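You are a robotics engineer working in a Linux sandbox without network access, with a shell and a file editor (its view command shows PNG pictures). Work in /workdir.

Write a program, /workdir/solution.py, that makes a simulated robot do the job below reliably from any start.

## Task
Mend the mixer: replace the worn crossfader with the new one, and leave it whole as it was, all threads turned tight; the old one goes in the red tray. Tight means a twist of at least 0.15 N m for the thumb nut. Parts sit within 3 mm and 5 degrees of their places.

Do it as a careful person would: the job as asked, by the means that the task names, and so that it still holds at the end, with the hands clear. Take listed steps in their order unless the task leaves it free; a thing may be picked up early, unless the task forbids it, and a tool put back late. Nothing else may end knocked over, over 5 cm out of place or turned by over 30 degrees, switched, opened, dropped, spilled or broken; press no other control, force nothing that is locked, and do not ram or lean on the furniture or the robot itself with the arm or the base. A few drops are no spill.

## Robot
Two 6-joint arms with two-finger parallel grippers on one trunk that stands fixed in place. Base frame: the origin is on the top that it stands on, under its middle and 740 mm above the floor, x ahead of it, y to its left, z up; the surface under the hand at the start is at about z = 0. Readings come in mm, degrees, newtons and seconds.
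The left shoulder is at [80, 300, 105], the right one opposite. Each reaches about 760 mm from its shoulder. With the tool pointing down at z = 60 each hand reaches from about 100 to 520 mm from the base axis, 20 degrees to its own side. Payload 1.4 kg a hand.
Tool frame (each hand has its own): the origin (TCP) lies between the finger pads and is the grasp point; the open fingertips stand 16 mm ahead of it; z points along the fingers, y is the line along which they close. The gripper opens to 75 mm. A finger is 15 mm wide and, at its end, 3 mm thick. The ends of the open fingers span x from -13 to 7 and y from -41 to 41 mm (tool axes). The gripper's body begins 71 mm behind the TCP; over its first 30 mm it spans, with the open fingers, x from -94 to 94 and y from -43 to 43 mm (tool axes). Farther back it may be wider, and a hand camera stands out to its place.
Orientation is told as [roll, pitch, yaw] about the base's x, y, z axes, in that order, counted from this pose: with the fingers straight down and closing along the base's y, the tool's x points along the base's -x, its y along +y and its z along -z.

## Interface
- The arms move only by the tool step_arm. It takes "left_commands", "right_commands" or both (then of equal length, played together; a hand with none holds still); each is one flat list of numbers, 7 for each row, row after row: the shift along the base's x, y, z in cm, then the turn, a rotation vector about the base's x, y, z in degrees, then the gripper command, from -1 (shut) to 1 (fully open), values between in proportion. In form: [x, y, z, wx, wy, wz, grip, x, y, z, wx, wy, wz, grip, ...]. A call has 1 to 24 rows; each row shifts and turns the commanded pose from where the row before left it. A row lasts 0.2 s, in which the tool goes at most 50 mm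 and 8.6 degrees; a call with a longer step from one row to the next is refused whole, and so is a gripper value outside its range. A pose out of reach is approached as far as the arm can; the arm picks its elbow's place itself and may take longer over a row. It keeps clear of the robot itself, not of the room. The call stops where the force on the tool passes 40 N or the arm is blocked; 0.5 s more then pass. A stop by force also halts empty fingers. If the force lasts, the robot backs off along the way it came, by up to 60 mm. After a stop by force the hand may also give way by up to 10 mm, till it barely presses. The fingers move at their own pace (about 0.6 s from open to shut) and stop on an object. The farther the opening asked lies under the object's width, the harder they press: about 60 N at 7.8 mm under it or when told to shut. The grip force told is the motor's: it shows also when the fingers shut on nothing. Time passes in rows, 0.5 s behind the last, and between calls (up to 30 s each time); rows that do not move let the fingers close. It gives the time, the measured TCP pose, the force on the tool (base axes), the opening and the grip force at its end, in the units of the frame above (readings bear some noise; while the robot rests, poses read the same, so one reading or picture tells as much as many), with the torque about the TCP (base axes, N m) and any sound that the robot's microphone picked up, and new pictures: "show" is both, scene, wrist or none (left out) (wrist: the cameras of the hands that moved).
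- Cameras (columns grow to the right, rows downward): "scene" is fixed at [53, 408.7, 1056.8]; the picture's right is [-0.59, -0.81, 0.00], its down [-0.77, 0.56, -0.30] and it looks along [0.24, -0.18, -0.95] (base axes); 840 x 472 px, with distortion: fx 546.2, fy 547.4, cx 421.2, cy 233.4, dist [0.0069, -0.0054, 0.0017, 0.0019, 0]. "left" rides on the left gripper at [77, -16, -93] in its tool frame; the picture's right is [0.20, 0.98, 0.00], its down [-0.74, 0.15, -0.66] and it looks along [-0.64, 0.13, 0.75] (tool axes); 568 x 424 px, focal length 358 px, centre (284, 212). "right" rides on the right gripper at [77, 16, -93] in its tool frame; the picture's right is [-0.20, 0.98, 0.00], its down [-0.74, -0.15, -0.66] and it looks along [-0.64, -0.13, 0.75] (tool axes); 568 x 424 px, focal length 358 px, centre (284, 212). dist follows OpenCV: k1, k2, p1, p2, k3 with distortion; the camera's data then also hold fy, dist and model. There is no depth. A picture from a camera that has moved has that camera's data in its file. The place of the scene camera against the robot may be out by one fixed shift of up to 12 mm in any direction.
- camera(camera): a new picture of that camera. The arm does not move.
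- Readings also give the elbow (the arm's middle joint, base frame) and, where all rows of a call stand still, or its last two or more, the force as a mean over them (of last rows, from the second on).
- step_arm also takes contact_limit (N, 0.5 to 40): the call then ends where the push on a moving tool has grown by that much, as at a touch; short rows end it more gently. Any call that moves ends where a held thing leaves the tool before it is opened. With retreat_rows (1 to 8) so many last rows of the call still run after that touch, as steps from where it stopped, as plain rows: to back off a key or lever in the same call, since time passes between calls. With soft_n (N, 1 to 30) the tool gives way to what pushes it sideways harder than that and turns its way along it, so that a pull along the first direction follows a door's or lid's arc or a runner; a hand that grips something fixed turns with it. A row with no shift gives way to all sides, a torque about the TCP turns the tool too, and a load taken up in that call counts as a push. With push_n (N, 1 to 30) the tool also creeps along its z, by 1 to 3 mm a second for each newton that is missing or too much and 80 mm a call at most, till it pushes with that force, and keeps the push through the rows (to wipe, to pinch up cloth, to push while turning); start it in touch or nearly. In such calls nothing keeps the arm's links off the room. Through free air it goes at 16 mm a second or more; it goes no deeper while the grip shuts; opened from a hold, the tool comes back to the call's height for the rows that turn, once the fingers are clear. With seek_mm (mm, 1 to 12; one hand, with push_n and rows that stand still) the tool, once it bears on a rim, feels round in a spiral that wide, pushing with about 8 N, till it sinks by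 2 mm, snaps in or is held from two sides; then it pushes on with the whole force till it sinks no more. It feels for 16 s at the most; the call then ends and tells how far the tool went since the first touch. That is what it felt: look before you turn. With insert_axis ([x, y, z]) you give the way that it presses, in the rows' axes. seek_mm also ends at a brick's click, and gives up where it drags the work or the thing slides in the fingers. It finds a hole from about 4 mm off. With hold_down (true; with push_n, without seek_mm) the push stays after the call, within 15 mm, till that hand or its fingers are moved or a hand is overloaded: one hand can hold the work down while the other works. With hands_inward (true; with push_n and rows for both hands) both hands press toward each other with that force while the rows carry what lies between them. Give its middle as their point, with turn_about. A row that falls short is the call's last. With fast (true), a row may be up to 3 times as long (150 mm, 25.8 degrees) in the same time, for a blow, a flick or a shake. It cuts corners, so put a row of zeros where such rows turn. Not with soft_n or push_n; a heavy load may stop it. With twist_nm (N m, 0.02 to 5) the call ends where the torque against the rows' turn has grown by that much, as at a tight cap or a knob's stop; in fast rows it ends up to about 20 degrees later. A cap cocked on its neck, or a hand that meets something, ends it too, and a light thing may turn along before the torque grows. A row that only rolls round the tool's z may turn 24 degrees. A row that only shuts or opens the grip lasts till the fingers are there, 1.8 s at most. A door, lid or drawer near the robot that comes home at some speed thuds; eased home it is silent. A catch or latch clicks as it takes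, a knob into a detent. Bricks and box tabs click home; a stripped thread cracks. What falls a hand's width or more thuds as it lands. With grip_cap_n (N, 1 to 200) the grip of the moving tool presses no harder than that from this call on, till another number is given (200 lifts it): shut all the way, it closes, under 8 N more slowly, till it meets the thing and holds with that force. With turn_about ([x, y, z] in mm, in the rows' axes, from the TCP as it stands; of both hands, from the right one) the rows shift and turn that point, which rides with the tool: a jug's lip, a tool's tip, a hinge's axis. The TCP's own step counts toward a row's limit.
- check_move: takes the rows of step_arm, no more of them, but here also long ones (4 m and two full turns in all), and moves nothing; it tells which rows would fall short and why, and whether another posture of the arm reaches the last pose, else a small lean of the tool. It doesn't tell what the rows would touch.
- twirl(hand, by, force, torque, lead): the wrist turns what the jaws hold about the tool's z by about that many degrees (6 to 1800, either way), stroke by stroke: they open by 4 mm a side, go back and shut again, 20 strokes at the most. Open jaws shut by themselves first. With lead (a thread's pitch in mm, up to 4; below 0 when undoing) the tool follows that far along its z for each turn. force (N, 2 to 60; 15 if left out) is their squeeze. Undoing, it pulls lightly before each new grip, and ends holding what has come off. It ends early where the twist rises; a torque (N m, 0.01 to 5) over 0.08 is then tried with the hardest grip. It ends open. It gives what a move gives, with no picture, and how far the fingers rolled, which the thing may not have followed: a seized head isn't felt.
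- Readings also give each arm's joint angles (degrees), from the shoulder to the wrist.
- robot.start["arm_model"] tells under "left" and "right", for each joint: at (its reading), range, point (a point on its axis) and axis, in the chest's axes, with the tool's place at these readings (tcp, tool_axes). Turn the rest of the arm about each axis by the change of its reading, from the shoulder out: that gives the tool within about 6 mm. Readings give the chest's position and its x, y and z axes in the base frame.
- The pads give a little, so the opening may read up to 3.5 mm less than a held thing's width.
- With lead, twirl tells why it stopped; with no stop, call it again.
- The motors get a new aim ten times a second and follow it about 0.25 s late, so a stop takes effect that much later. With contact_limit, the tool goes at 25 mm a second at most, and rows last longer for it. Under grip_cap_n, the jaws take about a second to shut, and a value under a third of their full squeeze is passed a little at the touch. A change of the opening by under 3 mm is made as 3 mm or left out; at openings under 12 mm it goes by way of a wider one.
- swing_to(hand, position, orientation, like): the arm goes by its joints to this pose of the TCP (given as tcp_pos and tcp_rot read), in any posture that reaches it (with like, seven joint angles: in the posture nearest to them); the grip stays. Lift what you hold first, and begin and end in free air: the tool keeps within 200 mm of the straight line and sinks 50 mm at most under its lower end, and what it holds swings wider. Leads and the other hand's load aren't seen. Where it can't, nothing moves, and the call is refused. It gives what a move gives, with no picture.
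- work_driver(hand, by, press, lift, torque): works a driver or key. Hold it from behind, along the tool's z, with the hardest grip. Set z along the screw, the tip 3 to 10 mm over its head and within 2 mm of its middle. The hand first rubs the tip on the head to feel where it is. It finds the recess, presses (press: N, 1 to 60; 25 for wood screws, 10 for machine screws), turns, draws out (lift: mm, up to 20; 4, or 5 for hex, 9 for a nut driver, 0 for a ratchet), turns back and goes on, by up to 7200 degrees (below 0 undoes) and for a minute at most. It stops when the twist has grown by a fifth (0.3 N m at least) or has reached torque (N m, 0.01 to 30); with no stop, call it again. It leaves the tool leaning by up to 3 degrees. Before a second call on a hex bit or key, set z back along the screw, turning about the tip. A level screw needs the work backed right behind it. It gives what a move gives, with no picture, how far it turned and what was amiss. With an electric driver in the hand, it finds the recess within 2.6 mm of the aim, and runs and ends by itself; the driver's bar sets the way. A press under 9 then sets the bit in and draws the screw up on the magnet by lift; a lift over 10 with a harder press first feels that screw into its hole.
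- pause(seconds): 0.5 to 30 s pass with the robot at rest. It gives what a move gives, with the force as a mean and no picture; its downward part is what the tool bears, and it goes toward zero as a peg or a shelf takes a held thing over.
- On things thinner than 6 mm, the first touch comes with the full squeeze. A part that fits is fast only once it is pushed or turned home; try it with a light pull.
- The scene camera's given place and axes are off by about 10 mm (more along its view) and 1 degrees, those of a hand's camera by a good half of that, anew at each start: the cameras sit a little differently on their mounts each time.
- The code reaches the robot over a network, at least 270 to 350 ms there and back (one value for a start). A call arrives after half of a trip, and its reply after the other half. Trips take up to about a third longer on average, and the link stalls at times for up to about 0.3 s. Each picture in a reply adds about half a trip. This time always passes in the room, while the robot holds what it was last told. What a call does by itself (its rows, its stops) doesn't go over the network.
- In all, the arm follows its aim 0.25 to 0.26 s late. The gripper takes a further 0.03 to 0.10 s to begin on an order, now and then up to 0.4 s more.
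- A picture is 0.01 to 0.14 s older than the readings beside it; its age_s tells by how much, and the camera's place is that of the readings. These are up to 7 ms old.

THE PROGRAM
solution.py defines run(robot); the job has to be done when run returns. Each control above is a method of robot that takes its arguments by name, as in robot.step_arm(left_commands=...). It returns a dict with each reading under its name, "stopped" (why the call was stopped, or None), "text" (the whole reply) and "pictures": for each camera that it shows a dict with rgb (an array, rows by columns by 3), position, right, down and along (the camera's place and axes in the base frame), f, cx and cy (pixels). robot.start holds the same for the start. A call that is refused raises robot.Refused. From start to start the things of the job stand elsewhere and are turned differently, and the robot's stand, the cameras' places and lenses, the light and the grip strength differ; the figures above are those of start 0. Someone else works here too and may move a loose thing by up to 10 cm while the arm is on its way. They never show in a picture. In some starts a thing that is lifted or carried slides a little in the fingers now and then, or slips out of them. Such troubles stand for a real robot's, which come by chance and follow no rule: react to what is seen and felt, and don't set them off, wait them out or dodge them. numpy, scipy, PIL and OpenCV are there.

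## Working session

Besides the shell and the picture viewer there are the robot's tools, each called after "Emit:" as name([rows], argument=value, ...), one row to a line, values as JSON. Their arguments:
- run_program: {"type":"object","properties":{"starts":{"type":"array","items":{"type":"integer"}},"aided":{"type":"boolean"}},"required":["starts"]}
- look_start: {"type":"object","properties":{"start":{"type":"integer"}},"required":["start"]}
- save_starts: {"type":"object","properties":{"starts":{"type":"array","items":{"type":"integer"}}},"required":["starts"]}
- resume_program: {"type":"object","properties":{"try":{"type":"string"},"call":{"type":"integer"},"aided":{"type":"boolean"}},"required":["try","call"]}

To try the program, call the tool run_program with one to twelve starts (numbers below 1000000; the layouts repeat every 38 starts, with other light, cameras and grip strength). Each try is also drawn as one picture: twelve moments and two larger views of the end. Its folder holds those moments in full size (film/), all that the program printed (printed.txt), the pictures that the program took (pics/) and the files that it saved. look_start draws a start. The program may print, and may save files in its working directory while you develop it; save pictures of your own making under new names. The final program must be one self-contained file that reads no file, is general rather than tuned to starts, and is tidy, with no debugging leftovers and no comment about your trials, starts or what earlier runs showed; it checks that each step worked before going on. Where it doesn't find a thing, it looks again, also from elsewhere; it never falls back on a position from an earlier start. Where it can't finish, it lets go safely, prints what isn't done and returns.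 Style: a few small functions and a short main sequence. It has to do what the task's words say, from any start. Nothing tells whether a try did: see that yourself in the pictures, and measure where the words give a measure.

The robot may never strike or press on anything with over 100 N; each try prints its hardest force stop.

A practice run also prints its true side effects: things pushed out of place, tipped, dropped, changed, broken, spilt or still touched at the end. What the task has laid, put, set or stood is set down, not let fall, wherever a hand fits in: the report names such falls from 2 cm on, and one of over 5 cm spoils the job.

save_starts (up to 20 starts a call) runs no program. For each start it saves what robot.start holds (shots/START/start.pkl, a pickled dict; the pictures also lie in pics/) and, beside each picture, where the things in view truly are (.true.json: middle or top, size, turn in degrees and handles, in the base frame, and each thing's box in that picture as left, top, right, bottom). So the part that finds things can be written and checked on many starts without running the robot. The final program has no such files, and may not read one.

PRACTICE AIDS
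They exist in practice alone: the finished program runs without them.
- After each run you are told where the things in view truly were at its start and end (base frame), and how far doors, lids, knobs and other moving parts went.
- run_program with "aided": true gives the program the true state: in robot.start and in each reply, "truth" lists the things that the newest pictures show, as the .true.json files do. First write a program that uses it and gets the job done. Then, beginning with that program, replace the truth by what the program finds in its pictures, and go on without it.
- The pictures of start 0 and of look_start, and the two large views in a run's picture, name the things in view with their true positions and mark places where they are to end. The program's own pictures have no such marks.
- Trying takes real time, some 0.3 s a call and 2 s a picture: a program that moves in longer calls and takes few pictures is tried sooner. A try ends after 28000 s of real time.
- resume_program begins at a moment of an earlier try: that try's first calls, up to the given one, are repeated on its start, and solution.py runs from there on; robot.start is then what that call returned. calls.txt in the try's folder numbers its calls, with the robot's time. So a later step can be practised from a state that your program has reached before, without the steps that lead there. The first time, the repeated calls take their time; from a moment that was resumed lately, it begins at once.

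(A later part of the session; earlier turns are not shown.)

Emit:
run_program(starts=[171,209,221,222,204,205,206,259,260,212,215,227])

```text
start 171: the program ran to its end; ended at 2895 s after 1174 calls; force stops 0; side effects: none; picture: runs/045_start171/film.png
truly, at the start (base frame, mm): scratch mixer middle [249.0, 42.0, 38.0], turned -178.0 degrees; face plate middle [246.0, 117.0, 69.0], turned -178.0 degrees; new crossfader middle [74.0, -107.0, 10.0], turned -54.0 degrees; thumb nut middle [329.0, 167.0, 69.0], turned -178.0 degrees; black fader cap middle [283.0, 82.0, 72.0], turned -178.0 degrees; thumb nut middle [159.0, 161.0, 69.0], turned -178.0 degrees; black fader cap middle [211.0, 79.0, 72.0], turned -178.0 degrees; red fader cap middle [245.0, 149.0, 72.0], turned -178.0 degrees; worn crossfader middle [245.0, 149.0, 54.0], turned -178.0 degrees; scrap tray top [504.0, 48.0, 4.0], turned -155.0 degrees; red tray middle [504.0, 48.0, 13.0], turned -155.0 degrees; leaflet middle [662.0, -233.0, 133.0], turned -177.0 degrees; cable tie tub middle [-70.0, -420.0, 56.0], turned 180.0 degrees
truly, at the end (base frame, mm): scratch mixer middle [249.0, 43.0, 38.0], turned -178.0 degrees; face plate middle [245.0, 118.0, 69.0], turned -178.0 degrees; new crossfader middle [245.0, 150.0, 54.0], turned -178.0 degrees; thumb nut middle [329.0, 167.0, 69.0], turned -109.0 degrees; thumb nut middle [160.0, 162.0, 69.0], turned -102.0 degrees; red fader cap middle [245.0, 150.0, 72.0], turned -178.0 degrees; worn crossfader middle [504.0, 48.0, 23.0], turned 40.0 degrees; scrap tray top [505.0, 48.0, 4.0], turned -155.0 degrees; cable tie tub middle [-70.0, -420.0, 56.0], turned 180.0 degrees; jack packet middle [-190.0, -410.0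, 20.0], turned -173.0 degrees; red tray middle [505.0, 48.0, 13.0], turned -155.0 degrees
[1174] The mixer is mended.

start 209: the program ran to its end; ended at 3604 s after 1451 calls; force stops 0; side effects: scratch cap1 is still touched; picture: runs/045_start209/film.png
truly, at the start (base frame, mm): scratch mixer middle [249.0, 42.0, 38.0], turned -178.0 degrees; face plate middle [246.0, 117.0, 69.0], turned -178.0 degrees; new crossfader middle [74.0, -107.0, 10.0], turned -54.0 degrees; thumb nut middle [329.0, 167.0, 69.0], turned -178.0 degrees; black fader cap middle [283.0, 82.0, 72.0], turned -178.0 degrees; thumb nut middle [159.0, 161.0, 69.0], turned -178.0 degrees; black fader cap middle [211.0, 79.0, 72.0], turned -178.0 degrees; red fader cap middle [245.0, 149.0, 72.0], turned -178.0 degrees; worn crossfader middle [245.0, 149.0, 54.0], turned -178.0 degrees; scrap tray top [504.0, 48.0, 4.0], turned -155.0 degrees; red tray middle [504.0, 48.0, 13.0], turned -155.0 degrees; leaflet middle [662.0, -233.0, 133.0], turned -177.0 degrees; cable tie tub middle [-70.0, -420.0, 56.0], turned 180.0 degrees
truly, at the end (base frame, mm): scratch mixer middle [249.0, 42.0, 38.0], turned -178.0 degrees; face plate middle [245.0, 118.0, 69.0], turned -178.0 degrees; new crossfader middle [245.0, 149.0, 54.0], turned 2.0 degrees; black fader cap middle [283.0, 82.0, 72.0], turned -178.0 degrees; thumb nut middle [159.0, 161.0, 69.0], turned -113.0 degrees; black fader cap middle [210.0, 76.0, 82.0], turned 2.0 degrees; cable tie tub middle [-70.0, -420.0, 56.0], turned 180.0 degrees; red tray middle [504.0, 48.0, 13.0], turned -155.0 degrees; jack packet middle [-190.0, -410.0, 20.0], turned -173.0 degrees
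[1195] Trouble: stopped in row 5 (left hand): the held thing left the tool; the commanded pose is now the measured on
[1346] Trouble: the right cap does not go onto its seat.
, show=show, **options)
                 ~~~~~~~~~~~~~~~~~~~^^^^^^^^^^^^^^^^^^^^^^^^^^^^^^^^^^^^^^^^^^^^^
  File "solution.py", line 1948, in g
    if _S['t'] > _S.get('cap', 1e9): raise RuntimeError('practice time cap')
                                     ^^^^^^^^^^^^^^^^^^^^^^^^^^^^^^^^^^^^^^^
RuntimeError: practice time cap

start 221: the program ran to its end; ended at 2890 s after 1328 calls; force stops 0; side effects: none; picture: runs/045_start221/film.png
truly, at the start (base frame, mm): scratch mixer middle [240.0, 23.0, 38.0], turned 172.0 degrees; face plate middle [249.0, 97.0, 69.0], turned 172.0 degrees; new crossfader middle [25.0, -137.0, 10.0], turned 107.0 degrees; thumb nut middle [340.0, 133.0, 69.0], turned 172.0 degrees; black fader cap middle [280.0, 56.0, 72.0], turned 172.0 degrees; thumb nut middle [171.0, 155.0, 69.0], turned 172.0 degrees; black fader cap middle [209.0, 65.0, 72.0], turned 172.0 degrees; red fader cap middle [254.0, 129.0, 72.0], turned 172.0 degrees; worn crossfader middle [254.0, 129.0, 54.0], turned 172.0 degrees; scrap tray top [482.0, 111.0, 4.0], turned -162.0 degrees; red tray middle [482.0, 111.0, 13.0], turned -162.0 degrees; leaflet middle [611.0, -208.0, 133.0], turned 166.0 degrees
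truly, at the end (base frame, mm): scratch mixer middle [239.0, 24.0, 38.0], turned 173.0 degrees; face plate middle [248.0, 98.0, 69.0], turned 172.0 degrees; new crossfader middle [253.0, 130.0, 54.0], turned -7.0 degrees; thumb nut middle [339.0, 134.0, 69.0], turned -75.0 degrees; black fader cap middle [280.0, 57.0, 72.0], turned 172.0 degrees; thumb nut middle [171.0, 155.0, 69.0], turned -69.0 degrees; black fader cap middle [209.0, 66.0, 72.0], turned 174.0 degrees; red fader cap middle [253.0, 130.0, 72.0], turned 172.0 degrees; worn crossfader middle [485.0, 111.0, 23.0], turned 48.0 degrees; scrap tray top [482.0, 111.0, 4.0], turned -162.0 degrees; cable tie tub middle [-70.0, -420.0, 56.0], turned 180.0 degrees; red tray middle [482.0, 111.0, 13.0], turned -162.0 degrees; jack packet middle [-190.0, -410.0, 20.0], turned -173.0 degrees
[1328] The mixer is mended.

start 222: the program ran to its end; ended at 2882 s after 896 calls; force stops 0; side effects: none; picture: runs/045_start222/film.png
truly, at the start (base frame, mm): scratch mixer middle [253.0, 168.0, 38.0], turned 177.0 degrees; face plate middle [257.0, 242.0, 69.0], turned 177.0 degrees; new crossfader middle [122.0, -106.0, 10.0], turned -63.0 degrees; thumb nut middle [345.0, 285.0, 69.0], turned 177.0 degrees; black fader cap middle [291.0, 204.0, 72.0], turned 177.0 degrees; thumb nut middle [175.0, 294.0, 69.0], turned 177.0 degrees; black fader cap middle [219.0, 208.0, 72.0], turned 177.0 degrees; red fader cap middle [259.0, 274.0, 72.0], turned 177.0 degrees; worn crossfader middle [259.0, 274.0, 54.0], turned 177.0 degrees; scrap tray top [506.0, 53.0, 4.0], turned 141.0 degrees; leaflet middle [523.0, -322.0, 133.0], turned -178.0 degrees; red tray middle [506.0, 53.0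, 13.0], turned 141.0 degrees
truly, at the end (base frame, mm): scratch mixer middle [254.0, 168.0, 38.0], turned 177.0 degrees; face plate middle [257.0, 243.0, 69.0], turned 177.0 degrees; new crossfader middle [259.0, 274.0, 54.0], turned -3.0 degrees; thumb nut middle [345.0, 285.0, 69.0], turned 29.0 degrees; black fader cap middle [292.0, 204.0, 72.0], turned -3.0 degrees; thumb nut middle [175.0, 294.0, 69.0], turned -88.0 degrees; black fader cap middle [220.0, 208.0, 72.0], turned 178.0 degrees; red fader cap middle [259.0, 274.0, 72.0], turned 176.0 degrees; worn crossfader middle [497.0, 60.0, 23.0], turned 36.0 degrees; scrap tray top [506.0, 53.0, 4.0], turned 141.0 degrees; leaflet middle [522.0, -322.0, 133.0], turned -178.0 degrees; red tray middle [506.0, 53.0, 13.0], turned 141.0 degrees
[516] Trouble: the mixer is never where it was.
[896] The mixer is mended.

start 204: the program ran to its end; ended at 2319 s after 720 calls; force stops 0; side effects: none; picture: runs/045_start204/film.png
truly, at the start (base frame, mm): scratch mixer middle [324.0, 131.0, 38.0], turned -128.0 degrees; face plate middle [265.0, 176.0, 69.0], turned -128.0 degrees; new crossfader middle [159.0, 13.0, 10.0], turned -103.0 degrees; thumb nut middle [279.0, 272.0, 69.0], turned -128.0 degrees; black fader cap middle [316.0, 182.0, 72.0], turned -128.0 degrees; thumb nut middle [175.0, 138.0, 69.0], turned -128.0 degrees; black fader cap middle [272.0, 125.0, 72.0], turned -128.0 degrees; red fader cap middle [239.0, 196.0, 72.0], turned -128.0 degrees; scrap tray top [493.0, 319.0, 4.0], turned -121.0 degrees; cable tie tub middle [460.0, -346.0, 56.0], turned -135.0 degrees; red tray middle [493.0, 319.0, 13.0], turned -121.0 degrees; jack packet middle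 [368.0, -424.0, 20.0], turned -128.0 degrees; contact cleaner tin middle [283.0, -509.0, 70.0], turned -135.0 degrees; leaflet middle [763.0, 255.0, 133.0], turned -146.0 degrees
truly, at the end (base frame, mm): scratch mixer middle [324.0, 131.0, 38.0], turned -128.0 degrees; face plate middle [265.0, 178.0, 69.0], turned -128.0 degrees; new crossfader middle [239.0, 196.0, 54.0], turned -128.0 degrees; thumb nut middle [279.0, 273.0, 69.0], turned -72.0 degrees; black fader cap middle [316.0, 183.0, 72.0], turned -128.0 degrees; thumb nut middle [175.0, 138.0, 69.0], turned -33.0 degrees; black fader cap middle [272.0, 126.0, 72.0], turned 52.0 degrees; red fader cap middle [239.0, 196.0, 72.0], turned -128.0 degrees; worn crossfader middle [494.0, 318.0, 23.0], turned 74.0 degrees; scrap tray top [493.0, 319.0, 4.0], turned -121.0 degrees; contact cleaner tin middle [283.0, -509.0, 70.0], turned -135.0 degrees; jack packet middle [368.0, -424.0, 20.0], turned -128.0 degrees; cable tie tub middle [460.0, -346.0, 56.0], turned -135.0 degrees; red tray middle [493.0, 319.0, 13.0], turned -121.0 degrees
[720] The mixer is mended.

start 205: the program did not end by itself; ended at 80 s after 26 calls; force stops 0; side effects: none; picture: runs/045_start205/film.png
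truly, at the start (base frame, mm): scratch mixer middle [341.0, 162.0, 38.0], turned -145.0 degrees; face plate middle [298.0, 223.0, 69.0], turned -145.0 degrees; new crossfader middle [150.0, 31.0, 10.0], turned 140.0 degrees; thumb nut middle [340.0, 311.0, 69.0], turned -145.0 degrees; black fader cap middle [349.0, 214.0, 72.0], turned -145.0 degrees; thumb nut middle [201.0, 213.0, 69.0], turned -145.0 degrees; black fader cap middle [290.0, 172.0, 72.0], turned -145.0 degrees; red fader cap middle [279.0, 249.0, 72.0], turned -145.0 degrees; worn crossfader middle [279.0, 249.0, 54.0], turned -145.0 degrees; scrap tray top [507.0, 380.0, 4.0], turned -171.0 degrees; cable tie tub middle [460.0, -346.0, 56.0], turned -135.0 degrees; jack packet middle [368.0, -424.0, 20.0], turned -128.0 degrees; red tray middle [507.0, 380.0, 13.0], turned -171.0 degrees; contact cleaner tin middle [283.0, -509.0, 70.0], turned -135.0 degrees; leaflet middle [817.0, 185.0, 133.0], turned -146.0 degrees
truly, at the end (base frame, mm): scratch mixer middle [341.0, 162.0, 38.0], turned -145.0 degrees; face plate middle [298.0, 223.0, 69.0], turned -145.0 degrees; new crossfader middle [150.0, 31.0, 10.0], turned 140.0 degrees; thumb nut middle [340.0, 311.0, 69.0], turned -145.0 degrees; black fader cap middle [349.0, 214.0, 72.0], turned -145.0 degrees; thumb nut middle [201.0, 213.0, 69.0], turned -145.0 degrees; black fader cap middle [290.0, 172.0, 72.0], turned -145.0 degrees; red fader cap middle [279.0, 249.0, 72.0], turned -145.0 degrees; worn crossfader middle [279.0, 249.0, 54.0], turned -145.0 degrees; scrap tray top [507.0, 380.0, 4.0], turned -171.0 degrees; contact cleaner tin middle [283.0, -509.0, 70.0], turned -135.0 degrees; jack packet middle [368.0, -424.0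, 20.0], turned -128.0 degrees; cable tie tub middle [460.0, -346.0, 56.0], turned -135.0 degrees; red tray middle [507.0, 380.0, 13.0], turned -171.0 degrees

start 206: the program ran to its end; ended at 2764 s after 914 calls; force stops 1, the hardest at 41 N; side effects: none; picture: runs/045_start206/film.png
truly, at the start (base frame, mm): scratch mixer middle [374.0, 1.0, 38.0], turned -124.0 degrees; face plate middle [312.0, 44.0, 69.0], turned -124.0 degrees; new crossfader middle [241.0, 232.0, 10.0], turned -155.0 degrees; thumb nut middle [322.0, 140.0, 69.0], turned -124.0 degrees; black fader cap middle [363.0, 53.0, 72.0], turned -124.0 degrees; thumb nut middle [226.0, 0.0, 69.0], turned -124.0 degrees; black fader cap middle [323.0, -7.0, 72.0], turned -124.0 degrees; red fader cap middle [286.0, 62.0, 72.0], turned -124.0 degrees; worn crossfader middle [286.0, 62.0, 54.0], turned -124.0 degrees; scrap tray top [403.0, 314.0, 4.0], turned -130.0 degrees; red tray middle [403.0, 314.0, 13.0], turned -130.0 degrees; cable tie tub middle [389.0, -417.0, 56.0], turned -135.0 degrees; jack packet middle [297.0, -495.0, 20.0], turned -128.0 degrees; leaflet middle [752.0, 189.0, 133.0], turned -130.0 degrees
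truly, at the end (base frame, mm): scratch mixer middle [375.0, 1.0, 38.0], turned -124.0 degrees; face plate middle [313.0, 45.0, 69.0], turned -124.0 degrees; new crossfader middle [286.0, 62.0, 54.0], turned -124.0 degrees; thumb nut middle [322.0, 140.0, 69.0], turned -34.0 degrees; black fader cap middle [364.0, 53.0, 72.0], turned -125.0 degrees; thumb nut middle [226.0, 0.0, 69.0], turned -32.0 degrees; black fader cap middle [323.0, -7.0, 72.0], turned -124.0 degrees; red fader cap middle [286.0, 62.0, 72.0], turned -124.0 degrees; worn crossfader middle [405.0, 315.0, 23.0], turned -130.0 degrees; scrap tray top [403.0, 314.0, 4.0], turned -130.0 degrees; cable tie tub middle [389.0, -417.0, 56.0], turned -135.0 degrees; jack packet middle [297.0, -495.0, 20.0], turned -128.0 degrees; red tray middle [403.0, 314.0, 13.0], turned -130.0 degrees
[642] Trouble: the left cap does not click home.
[722] Trouble: stopped in row 1 (left hand): the force on the tool passed its limit at 41 N (the readings are from a
[914] The mixer is mended.

start 259: the program did not end by itself; ended at 91 s after 26 calls; force stops 0; side effects: none; picture: runs/045_start259/film.png
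truly, at the start (base frame, mm): scratch mixer middle [240.0, 23.0, 38.0], turned 172.0 degrees; face plate middle [249.0, 97.0, 69.0], turned 172.0 degrees; new crossfader middle [25.0, -137.0, 10.0], turned 107.0 degrees; thumb nut middle [340.0, 133.0, 69.0], turned 172.0 degrees; black fader cap middle [280.0, 56.0, 72.0], turned 172.0 degrees; thumb nut middle [171.0, 155.0, 69.0], turned 172.0 degrees; black fader cap middle [209.0, 65.0, 72.0], turned 172.0 degrees; red fader cap middle [254.0, 129.0, 72.0], turned 172.0 degrees; scrap tray top [482.0, 111.0, 4.0], turned -162.0 degrees; red tray middle [482.0, 111.0, 13.0], turned -162.0 degrees; leaflet middle [611.0, -208.0, 133.0], turned 166.0 degrees
truly, at the end (base frame, mm): scratch mixer middle [240.0, 23.0, 38.0], turned 172.0 degrees; face plate middle [249.0, 97.0, 69.0], turned 172.0 degrees; new crossfader middle [25.0, -137.0, 10.0], turned 107.0 degrees; thumb nut middle [340.0, 133.0, 69.0], turned 172.0 degrees; black fader cap middle [280.0, 56.0, 72.0], turned 172.0 degrees; thumb nut middle [171.0, 155.0, 69.0], turned 172.0 degrees; black fader cap middle [209.0, 65.0, 72.0], turned 172.0 degrees; red fader cap middle [254.0, 129.0, 72.0], turned 172.0 degrees; worn crossfader middle [254.0, 129.0, 54.0], turned 172.0 degrees; scrap tray top [482.0, 111.0, 4.0], turned -162.0 degrees; cable tie tub middle [-70.0, -420.0, 56.0], turned 180.0 degrees; red tray middle [482.0, 111.0, 13.0], turned -162.0 degrees; jack packet middle [-190.0, -410.0, 20.0], turned -173.0 degrees; leaflet middle [611.0, -208.0, 133.0], turned 166.0 degrees

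start 260: the program ran to its end; ended at 2420 s after 722 calls; force stops 0; side effects: none; picture: runs/045_start260/film.png
truly, at the start (base frame, mm): scratch mixer middle [253.0, 168.0, 38.0], turned 177.0 degrees; face plate middle [257.0, 242.0, 69.0], turned 177.0 degrees; new crossfader middle [122.0, -106.0, 10.0], turned -63.0 degrees; thumb nut middle [345.0, 285.0, 69.0], turned 177.0 degrees; black fader cap middle [291.0, 204.0, 72.0], turned 177.0 degrees; thumb nut middle [175.0, 294.0, 69.0], turned 177.0 degrees; black fader cap middle [219.0, 208.0, 72.0], turned 177.0 degrees; red fader cap middle [259.0, 274.0, 72.0], turned 177.0 degrees; scrap tray top [506.0, 53.0, 4.0], turned 141.0 degrees; leaflet middle [523.0, -324.0, 133.0], turned -177.0 degrees; red tray middle [506.0, 53.0, 13.0], turned 141.0 degrees
truly, at the end (base frame, mm): scratch mixer middle [254.0, 168.0, 38.0], turned 177.0 degrees; face plate middle [257.0, 242.0, 69.0], turned 177.0 degrees; new crossfader middle [260.0, 275.0, 54.0], turned -3.0 degrees; thumb nut middle [345.0, 285.0, 69.0], turned -81.0 degrees; black fader cap middle [292.0, 204.0, 72.0], turned -3.0 degrees; thumb nut middle [176.0, 294.0, 69.0], turned -74.0 degrees; black fader cap middle [220.0, 208.0, 72.0], turned 177.0 degrees; red fader cap middle [260.0, 275.0, 72.0], turned -3.0 degrees; worn crossfader middle [488.0, 64.0, 23.0], turned -99.0 degrees; scrap tray top [506.0, 53.0, 4.0], turned 141.0 degrees; cable tie tub middle [-70.0, -420.0, 56.0], turned 180.0 degrees; leaflet middle [523.0, -324.0, 133.0], turned -177.0 degrees; jack packet middle [-190.0, -410.0, 20.0], turned -173.0 degrees; red tray middle [506.0, 53.0, 13.0], turned 141.0 degrees
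[722] The mixer is mended.

start 212: the program ran to its end; ended at 3074 s after 736 calls; force stops 1, the hardest at 40 N; side effects: none; picture: runs/045_start212/film.png
truly, at the start (base frame, mm): scratch mixer middle [312.0, -217.0, 38.0], turned 127.0 degrees; face plate middle [372.0, -172.0, 69.0], turned 127.0 degrees; new crossfader middle [136.0, -111.0, 10.0], turned -164.0 degrees; thumb nut middle [461.0, -212.0, 69.0], turned 127.0 degrees; black fader cap middle [364.0, -223.0, 72.0], turned 127.0 degrees; thumb nut middle [358.0, -76.0, 69.0], turned 127.0 degrees; black fader cap middle [321.0, -166.0, 72.0], turned 127.0 degrees; red fader cap middle [398.0, -153.0, 72.0], turned 127.0 degrees; worn crossfader middle [398.0, -153.0, 54.0], turned 127.0 degrees; scrap tray top [447.0, -440.0, 4.0], turned 114.0 degrees; red tray middle [447.0, -440.0, 13.0], turned 114.0 degrees; leaflet middle [290.0, -652.0, 133.0], turned 148.0 degrees
truly, at the end (base frame, mm): scratch mixer middle [312.0, -217.0, 38.0], turned 127.0 degrees; face plate middle [372.0, -173.0, 69.0], turned 127.0 degrees; new crossfader middle [398.0, -153.0, 54.0], turned -53.0 degrees; thumb nut middle [461.0, -211.0, 69.0], turned -141.0 degrees; black fader cap middle [352.0, -360.0, 9.0], turned 16.0 degrees; thumb nut middle [677.0, -292.0, 8.0], turned -167.0 degrees; black fader cap middle [505.0, -294.0, 9.0], turned -120.0 degrees; red fader cap middle [163.0, -118.0, 9.0], turned 105.0 degrees; worn crossfader middle [661.0, -366.0, 23.0], turned -32.0 degrees; scrap tray top [665.0, -362.0, 4.0], turned 150.0 degrees
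[494] Trouble: there is no way to move the right nut.
[587] Trouble: the right nut is not to be seen.
[632] Trouble: stopped in row 24 (right hand): the force on the tool passed its limit at 40 N (the readings are from
[665] Trouble: the right nut is not to be seen.
[736] Not done: screw on the right nut, press on the left cap, press on the right cap, press on the red cap.

start 215: the program ran to its end; ended at 1223 s after 351 calls; force stops 0; side effects: none; picture: runs/045_start215/film.png
truly, at the start (base frame, mm): scratch mixer middle [328.0, -227.0, 38.0], turned 132.0 degrees; face plate middle [383.0, -177.0, 69.0], turned 132.0 degrees; new crossfader middle [147.0, -125.0, 10.0], turned 157.0 degrees; thumb nut middle [475.0, -208.0, 69.0], turned 132.0 degrees; black fader cap middle [380.0, -228.0, 72.0], turned 132.0 degrees; thumb nut middle [361.0, -82.0, 69.0], turned 132.0 degrees; black fader cap middle [332.0, -175.0, 72.0], turned 132.0 degrees; red fader cap middle [407.0, -155.0, 72.0], turned 132.0 degrees; worn crossfader middle [407.0, -155.0, 54.0], turned 132.0 degrees; scrap tray top [451.0, -519.0, 4.0], turned 118.0 degrees; red tray middle [451.0, -519.0, 13.0], turned 118.0 degrees; leaflet middle [269.0, -677.0, 133.0], turned 127.0 degrees
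truly, at the end (base frame, mm): scratch mixer middle [328.0, -227.0, 38.0], turned 132.0 degrees; face plate middle [236.0, 18.0, 11.0], turned -137.0 degrees; new crossfader middle [-138.0, -509.0, 19.0], turned -63.0 degrees; thumb nut middle [520.0, -402.0, 8.0], turned -131.0 degrees; black fader cap middle [461.0, -361.0, 9.0], turned -137.0 degrees; thumb nut middle [135.0, 120.0, 8.0], turned -79.0 degrees; black fader cap middle [154.0, -138.0, 9.0], turned -47.0 degrees; red fader cap middle [519.0, -300.0, 9.0], turned -137.0 degrees; worn crossfader middle [450.0, -519.0, 23.0], turned 118.0 degrees; scrap tray top [451.0, -519.0, 4.0], turned 118.0 degrees; red tray middle [451.0, -519.0, 13.0], turned 118.0 degrees; leaflet middle [269.0, -677.0, 133.0], turned 127.0 degrees
[332] Trouble: stopped in row 2 (right hand): the arm was blocked; the commanded pose is now the measured one.
[337] Trouble: stopped in row 6 (right hand): the arm was blocked; the commanded pose is now the measured one.
[342] Trouble: stopped in row 4 (right hand): the arm was blocked; the commanded pose is now the measured one.
[347] Trouble: stopped in row 5 (right hand): the arm was blocked; the commanded pose is now the measured one.
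[351] Not done: press on the new crossfader, lay on the face plate, screw on the left nut, screw on the right nut, p

start 227: the program ran to its end; ended at 2519 s after 746 calls; force stops 0; side effects: none; picture: runs/045_start227/film.png
truly, at the start (base frame, mm): scratch mixer middle [368.0, -209.0, 38.0], turned 128.0 degrees; face plate middle [427.0, -163.0, 69.0], turned 128.0 degrees; new crossfader middle [-9.0, -195.0, 10.0], turned -117.0 degrees; thumb nut middle [516.0, -202.0, 69.0], turned 128.0 degrees; black fader cap middle [420.0, -214.0, 72.0], turned 128.0 degrees; thumb nut middle [412.0, -67.0, 69.0], turned 128.0 degrees; black fader cap middle [376.0, -157.0, 72.0], turned 128.0 degrees; red fader cap middle [452.0, -144.0, 72.0], turned 128.0 degrees; worn crossfader middle [452.0, -144.0, 54.0], turned 128.0 degrees; scrap tray top [417.0, -571.0, 4.0], turned 157.0 degrees; red tray middle [417.0, -571.0, 13.0], turned 157.0 degrees
truly, at the end (base frame, mm): scratch mixer middle [367.0, -209.0, 38.0], turned 128.0 degrees; face plate middle [425.0, -163.0, 69.0], turned 128.0 degrees; new crossfader middle [452.0, -144.0, 54.0], turned -52.0 degrees; thumb nut middle [516.0, -202.0, 69.0], turned -89.0 degrees; black fader cap middle [419.0, -215.0, 72.0], turned 128.0 degrees; thumb nut middle [412.0, -67.0, 69.0], turned -161.0 degrees; black fader cap middle [375.0, -158.0, 72.0], turned 128.0 degrees; red fader cap middle [452.0, -144.0, 72.0], turned 127.0 degrees; worn crossfader middle [422.0, -575.0, 23.0], turned 157.0 degrees; scrap tray top [417.0, -571.0, 4.0], turned 157.0 degrees; red tray middle [417.0, -571.0, 13.0], turned 157.0 degrees
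[746] The mixer is mended.
```

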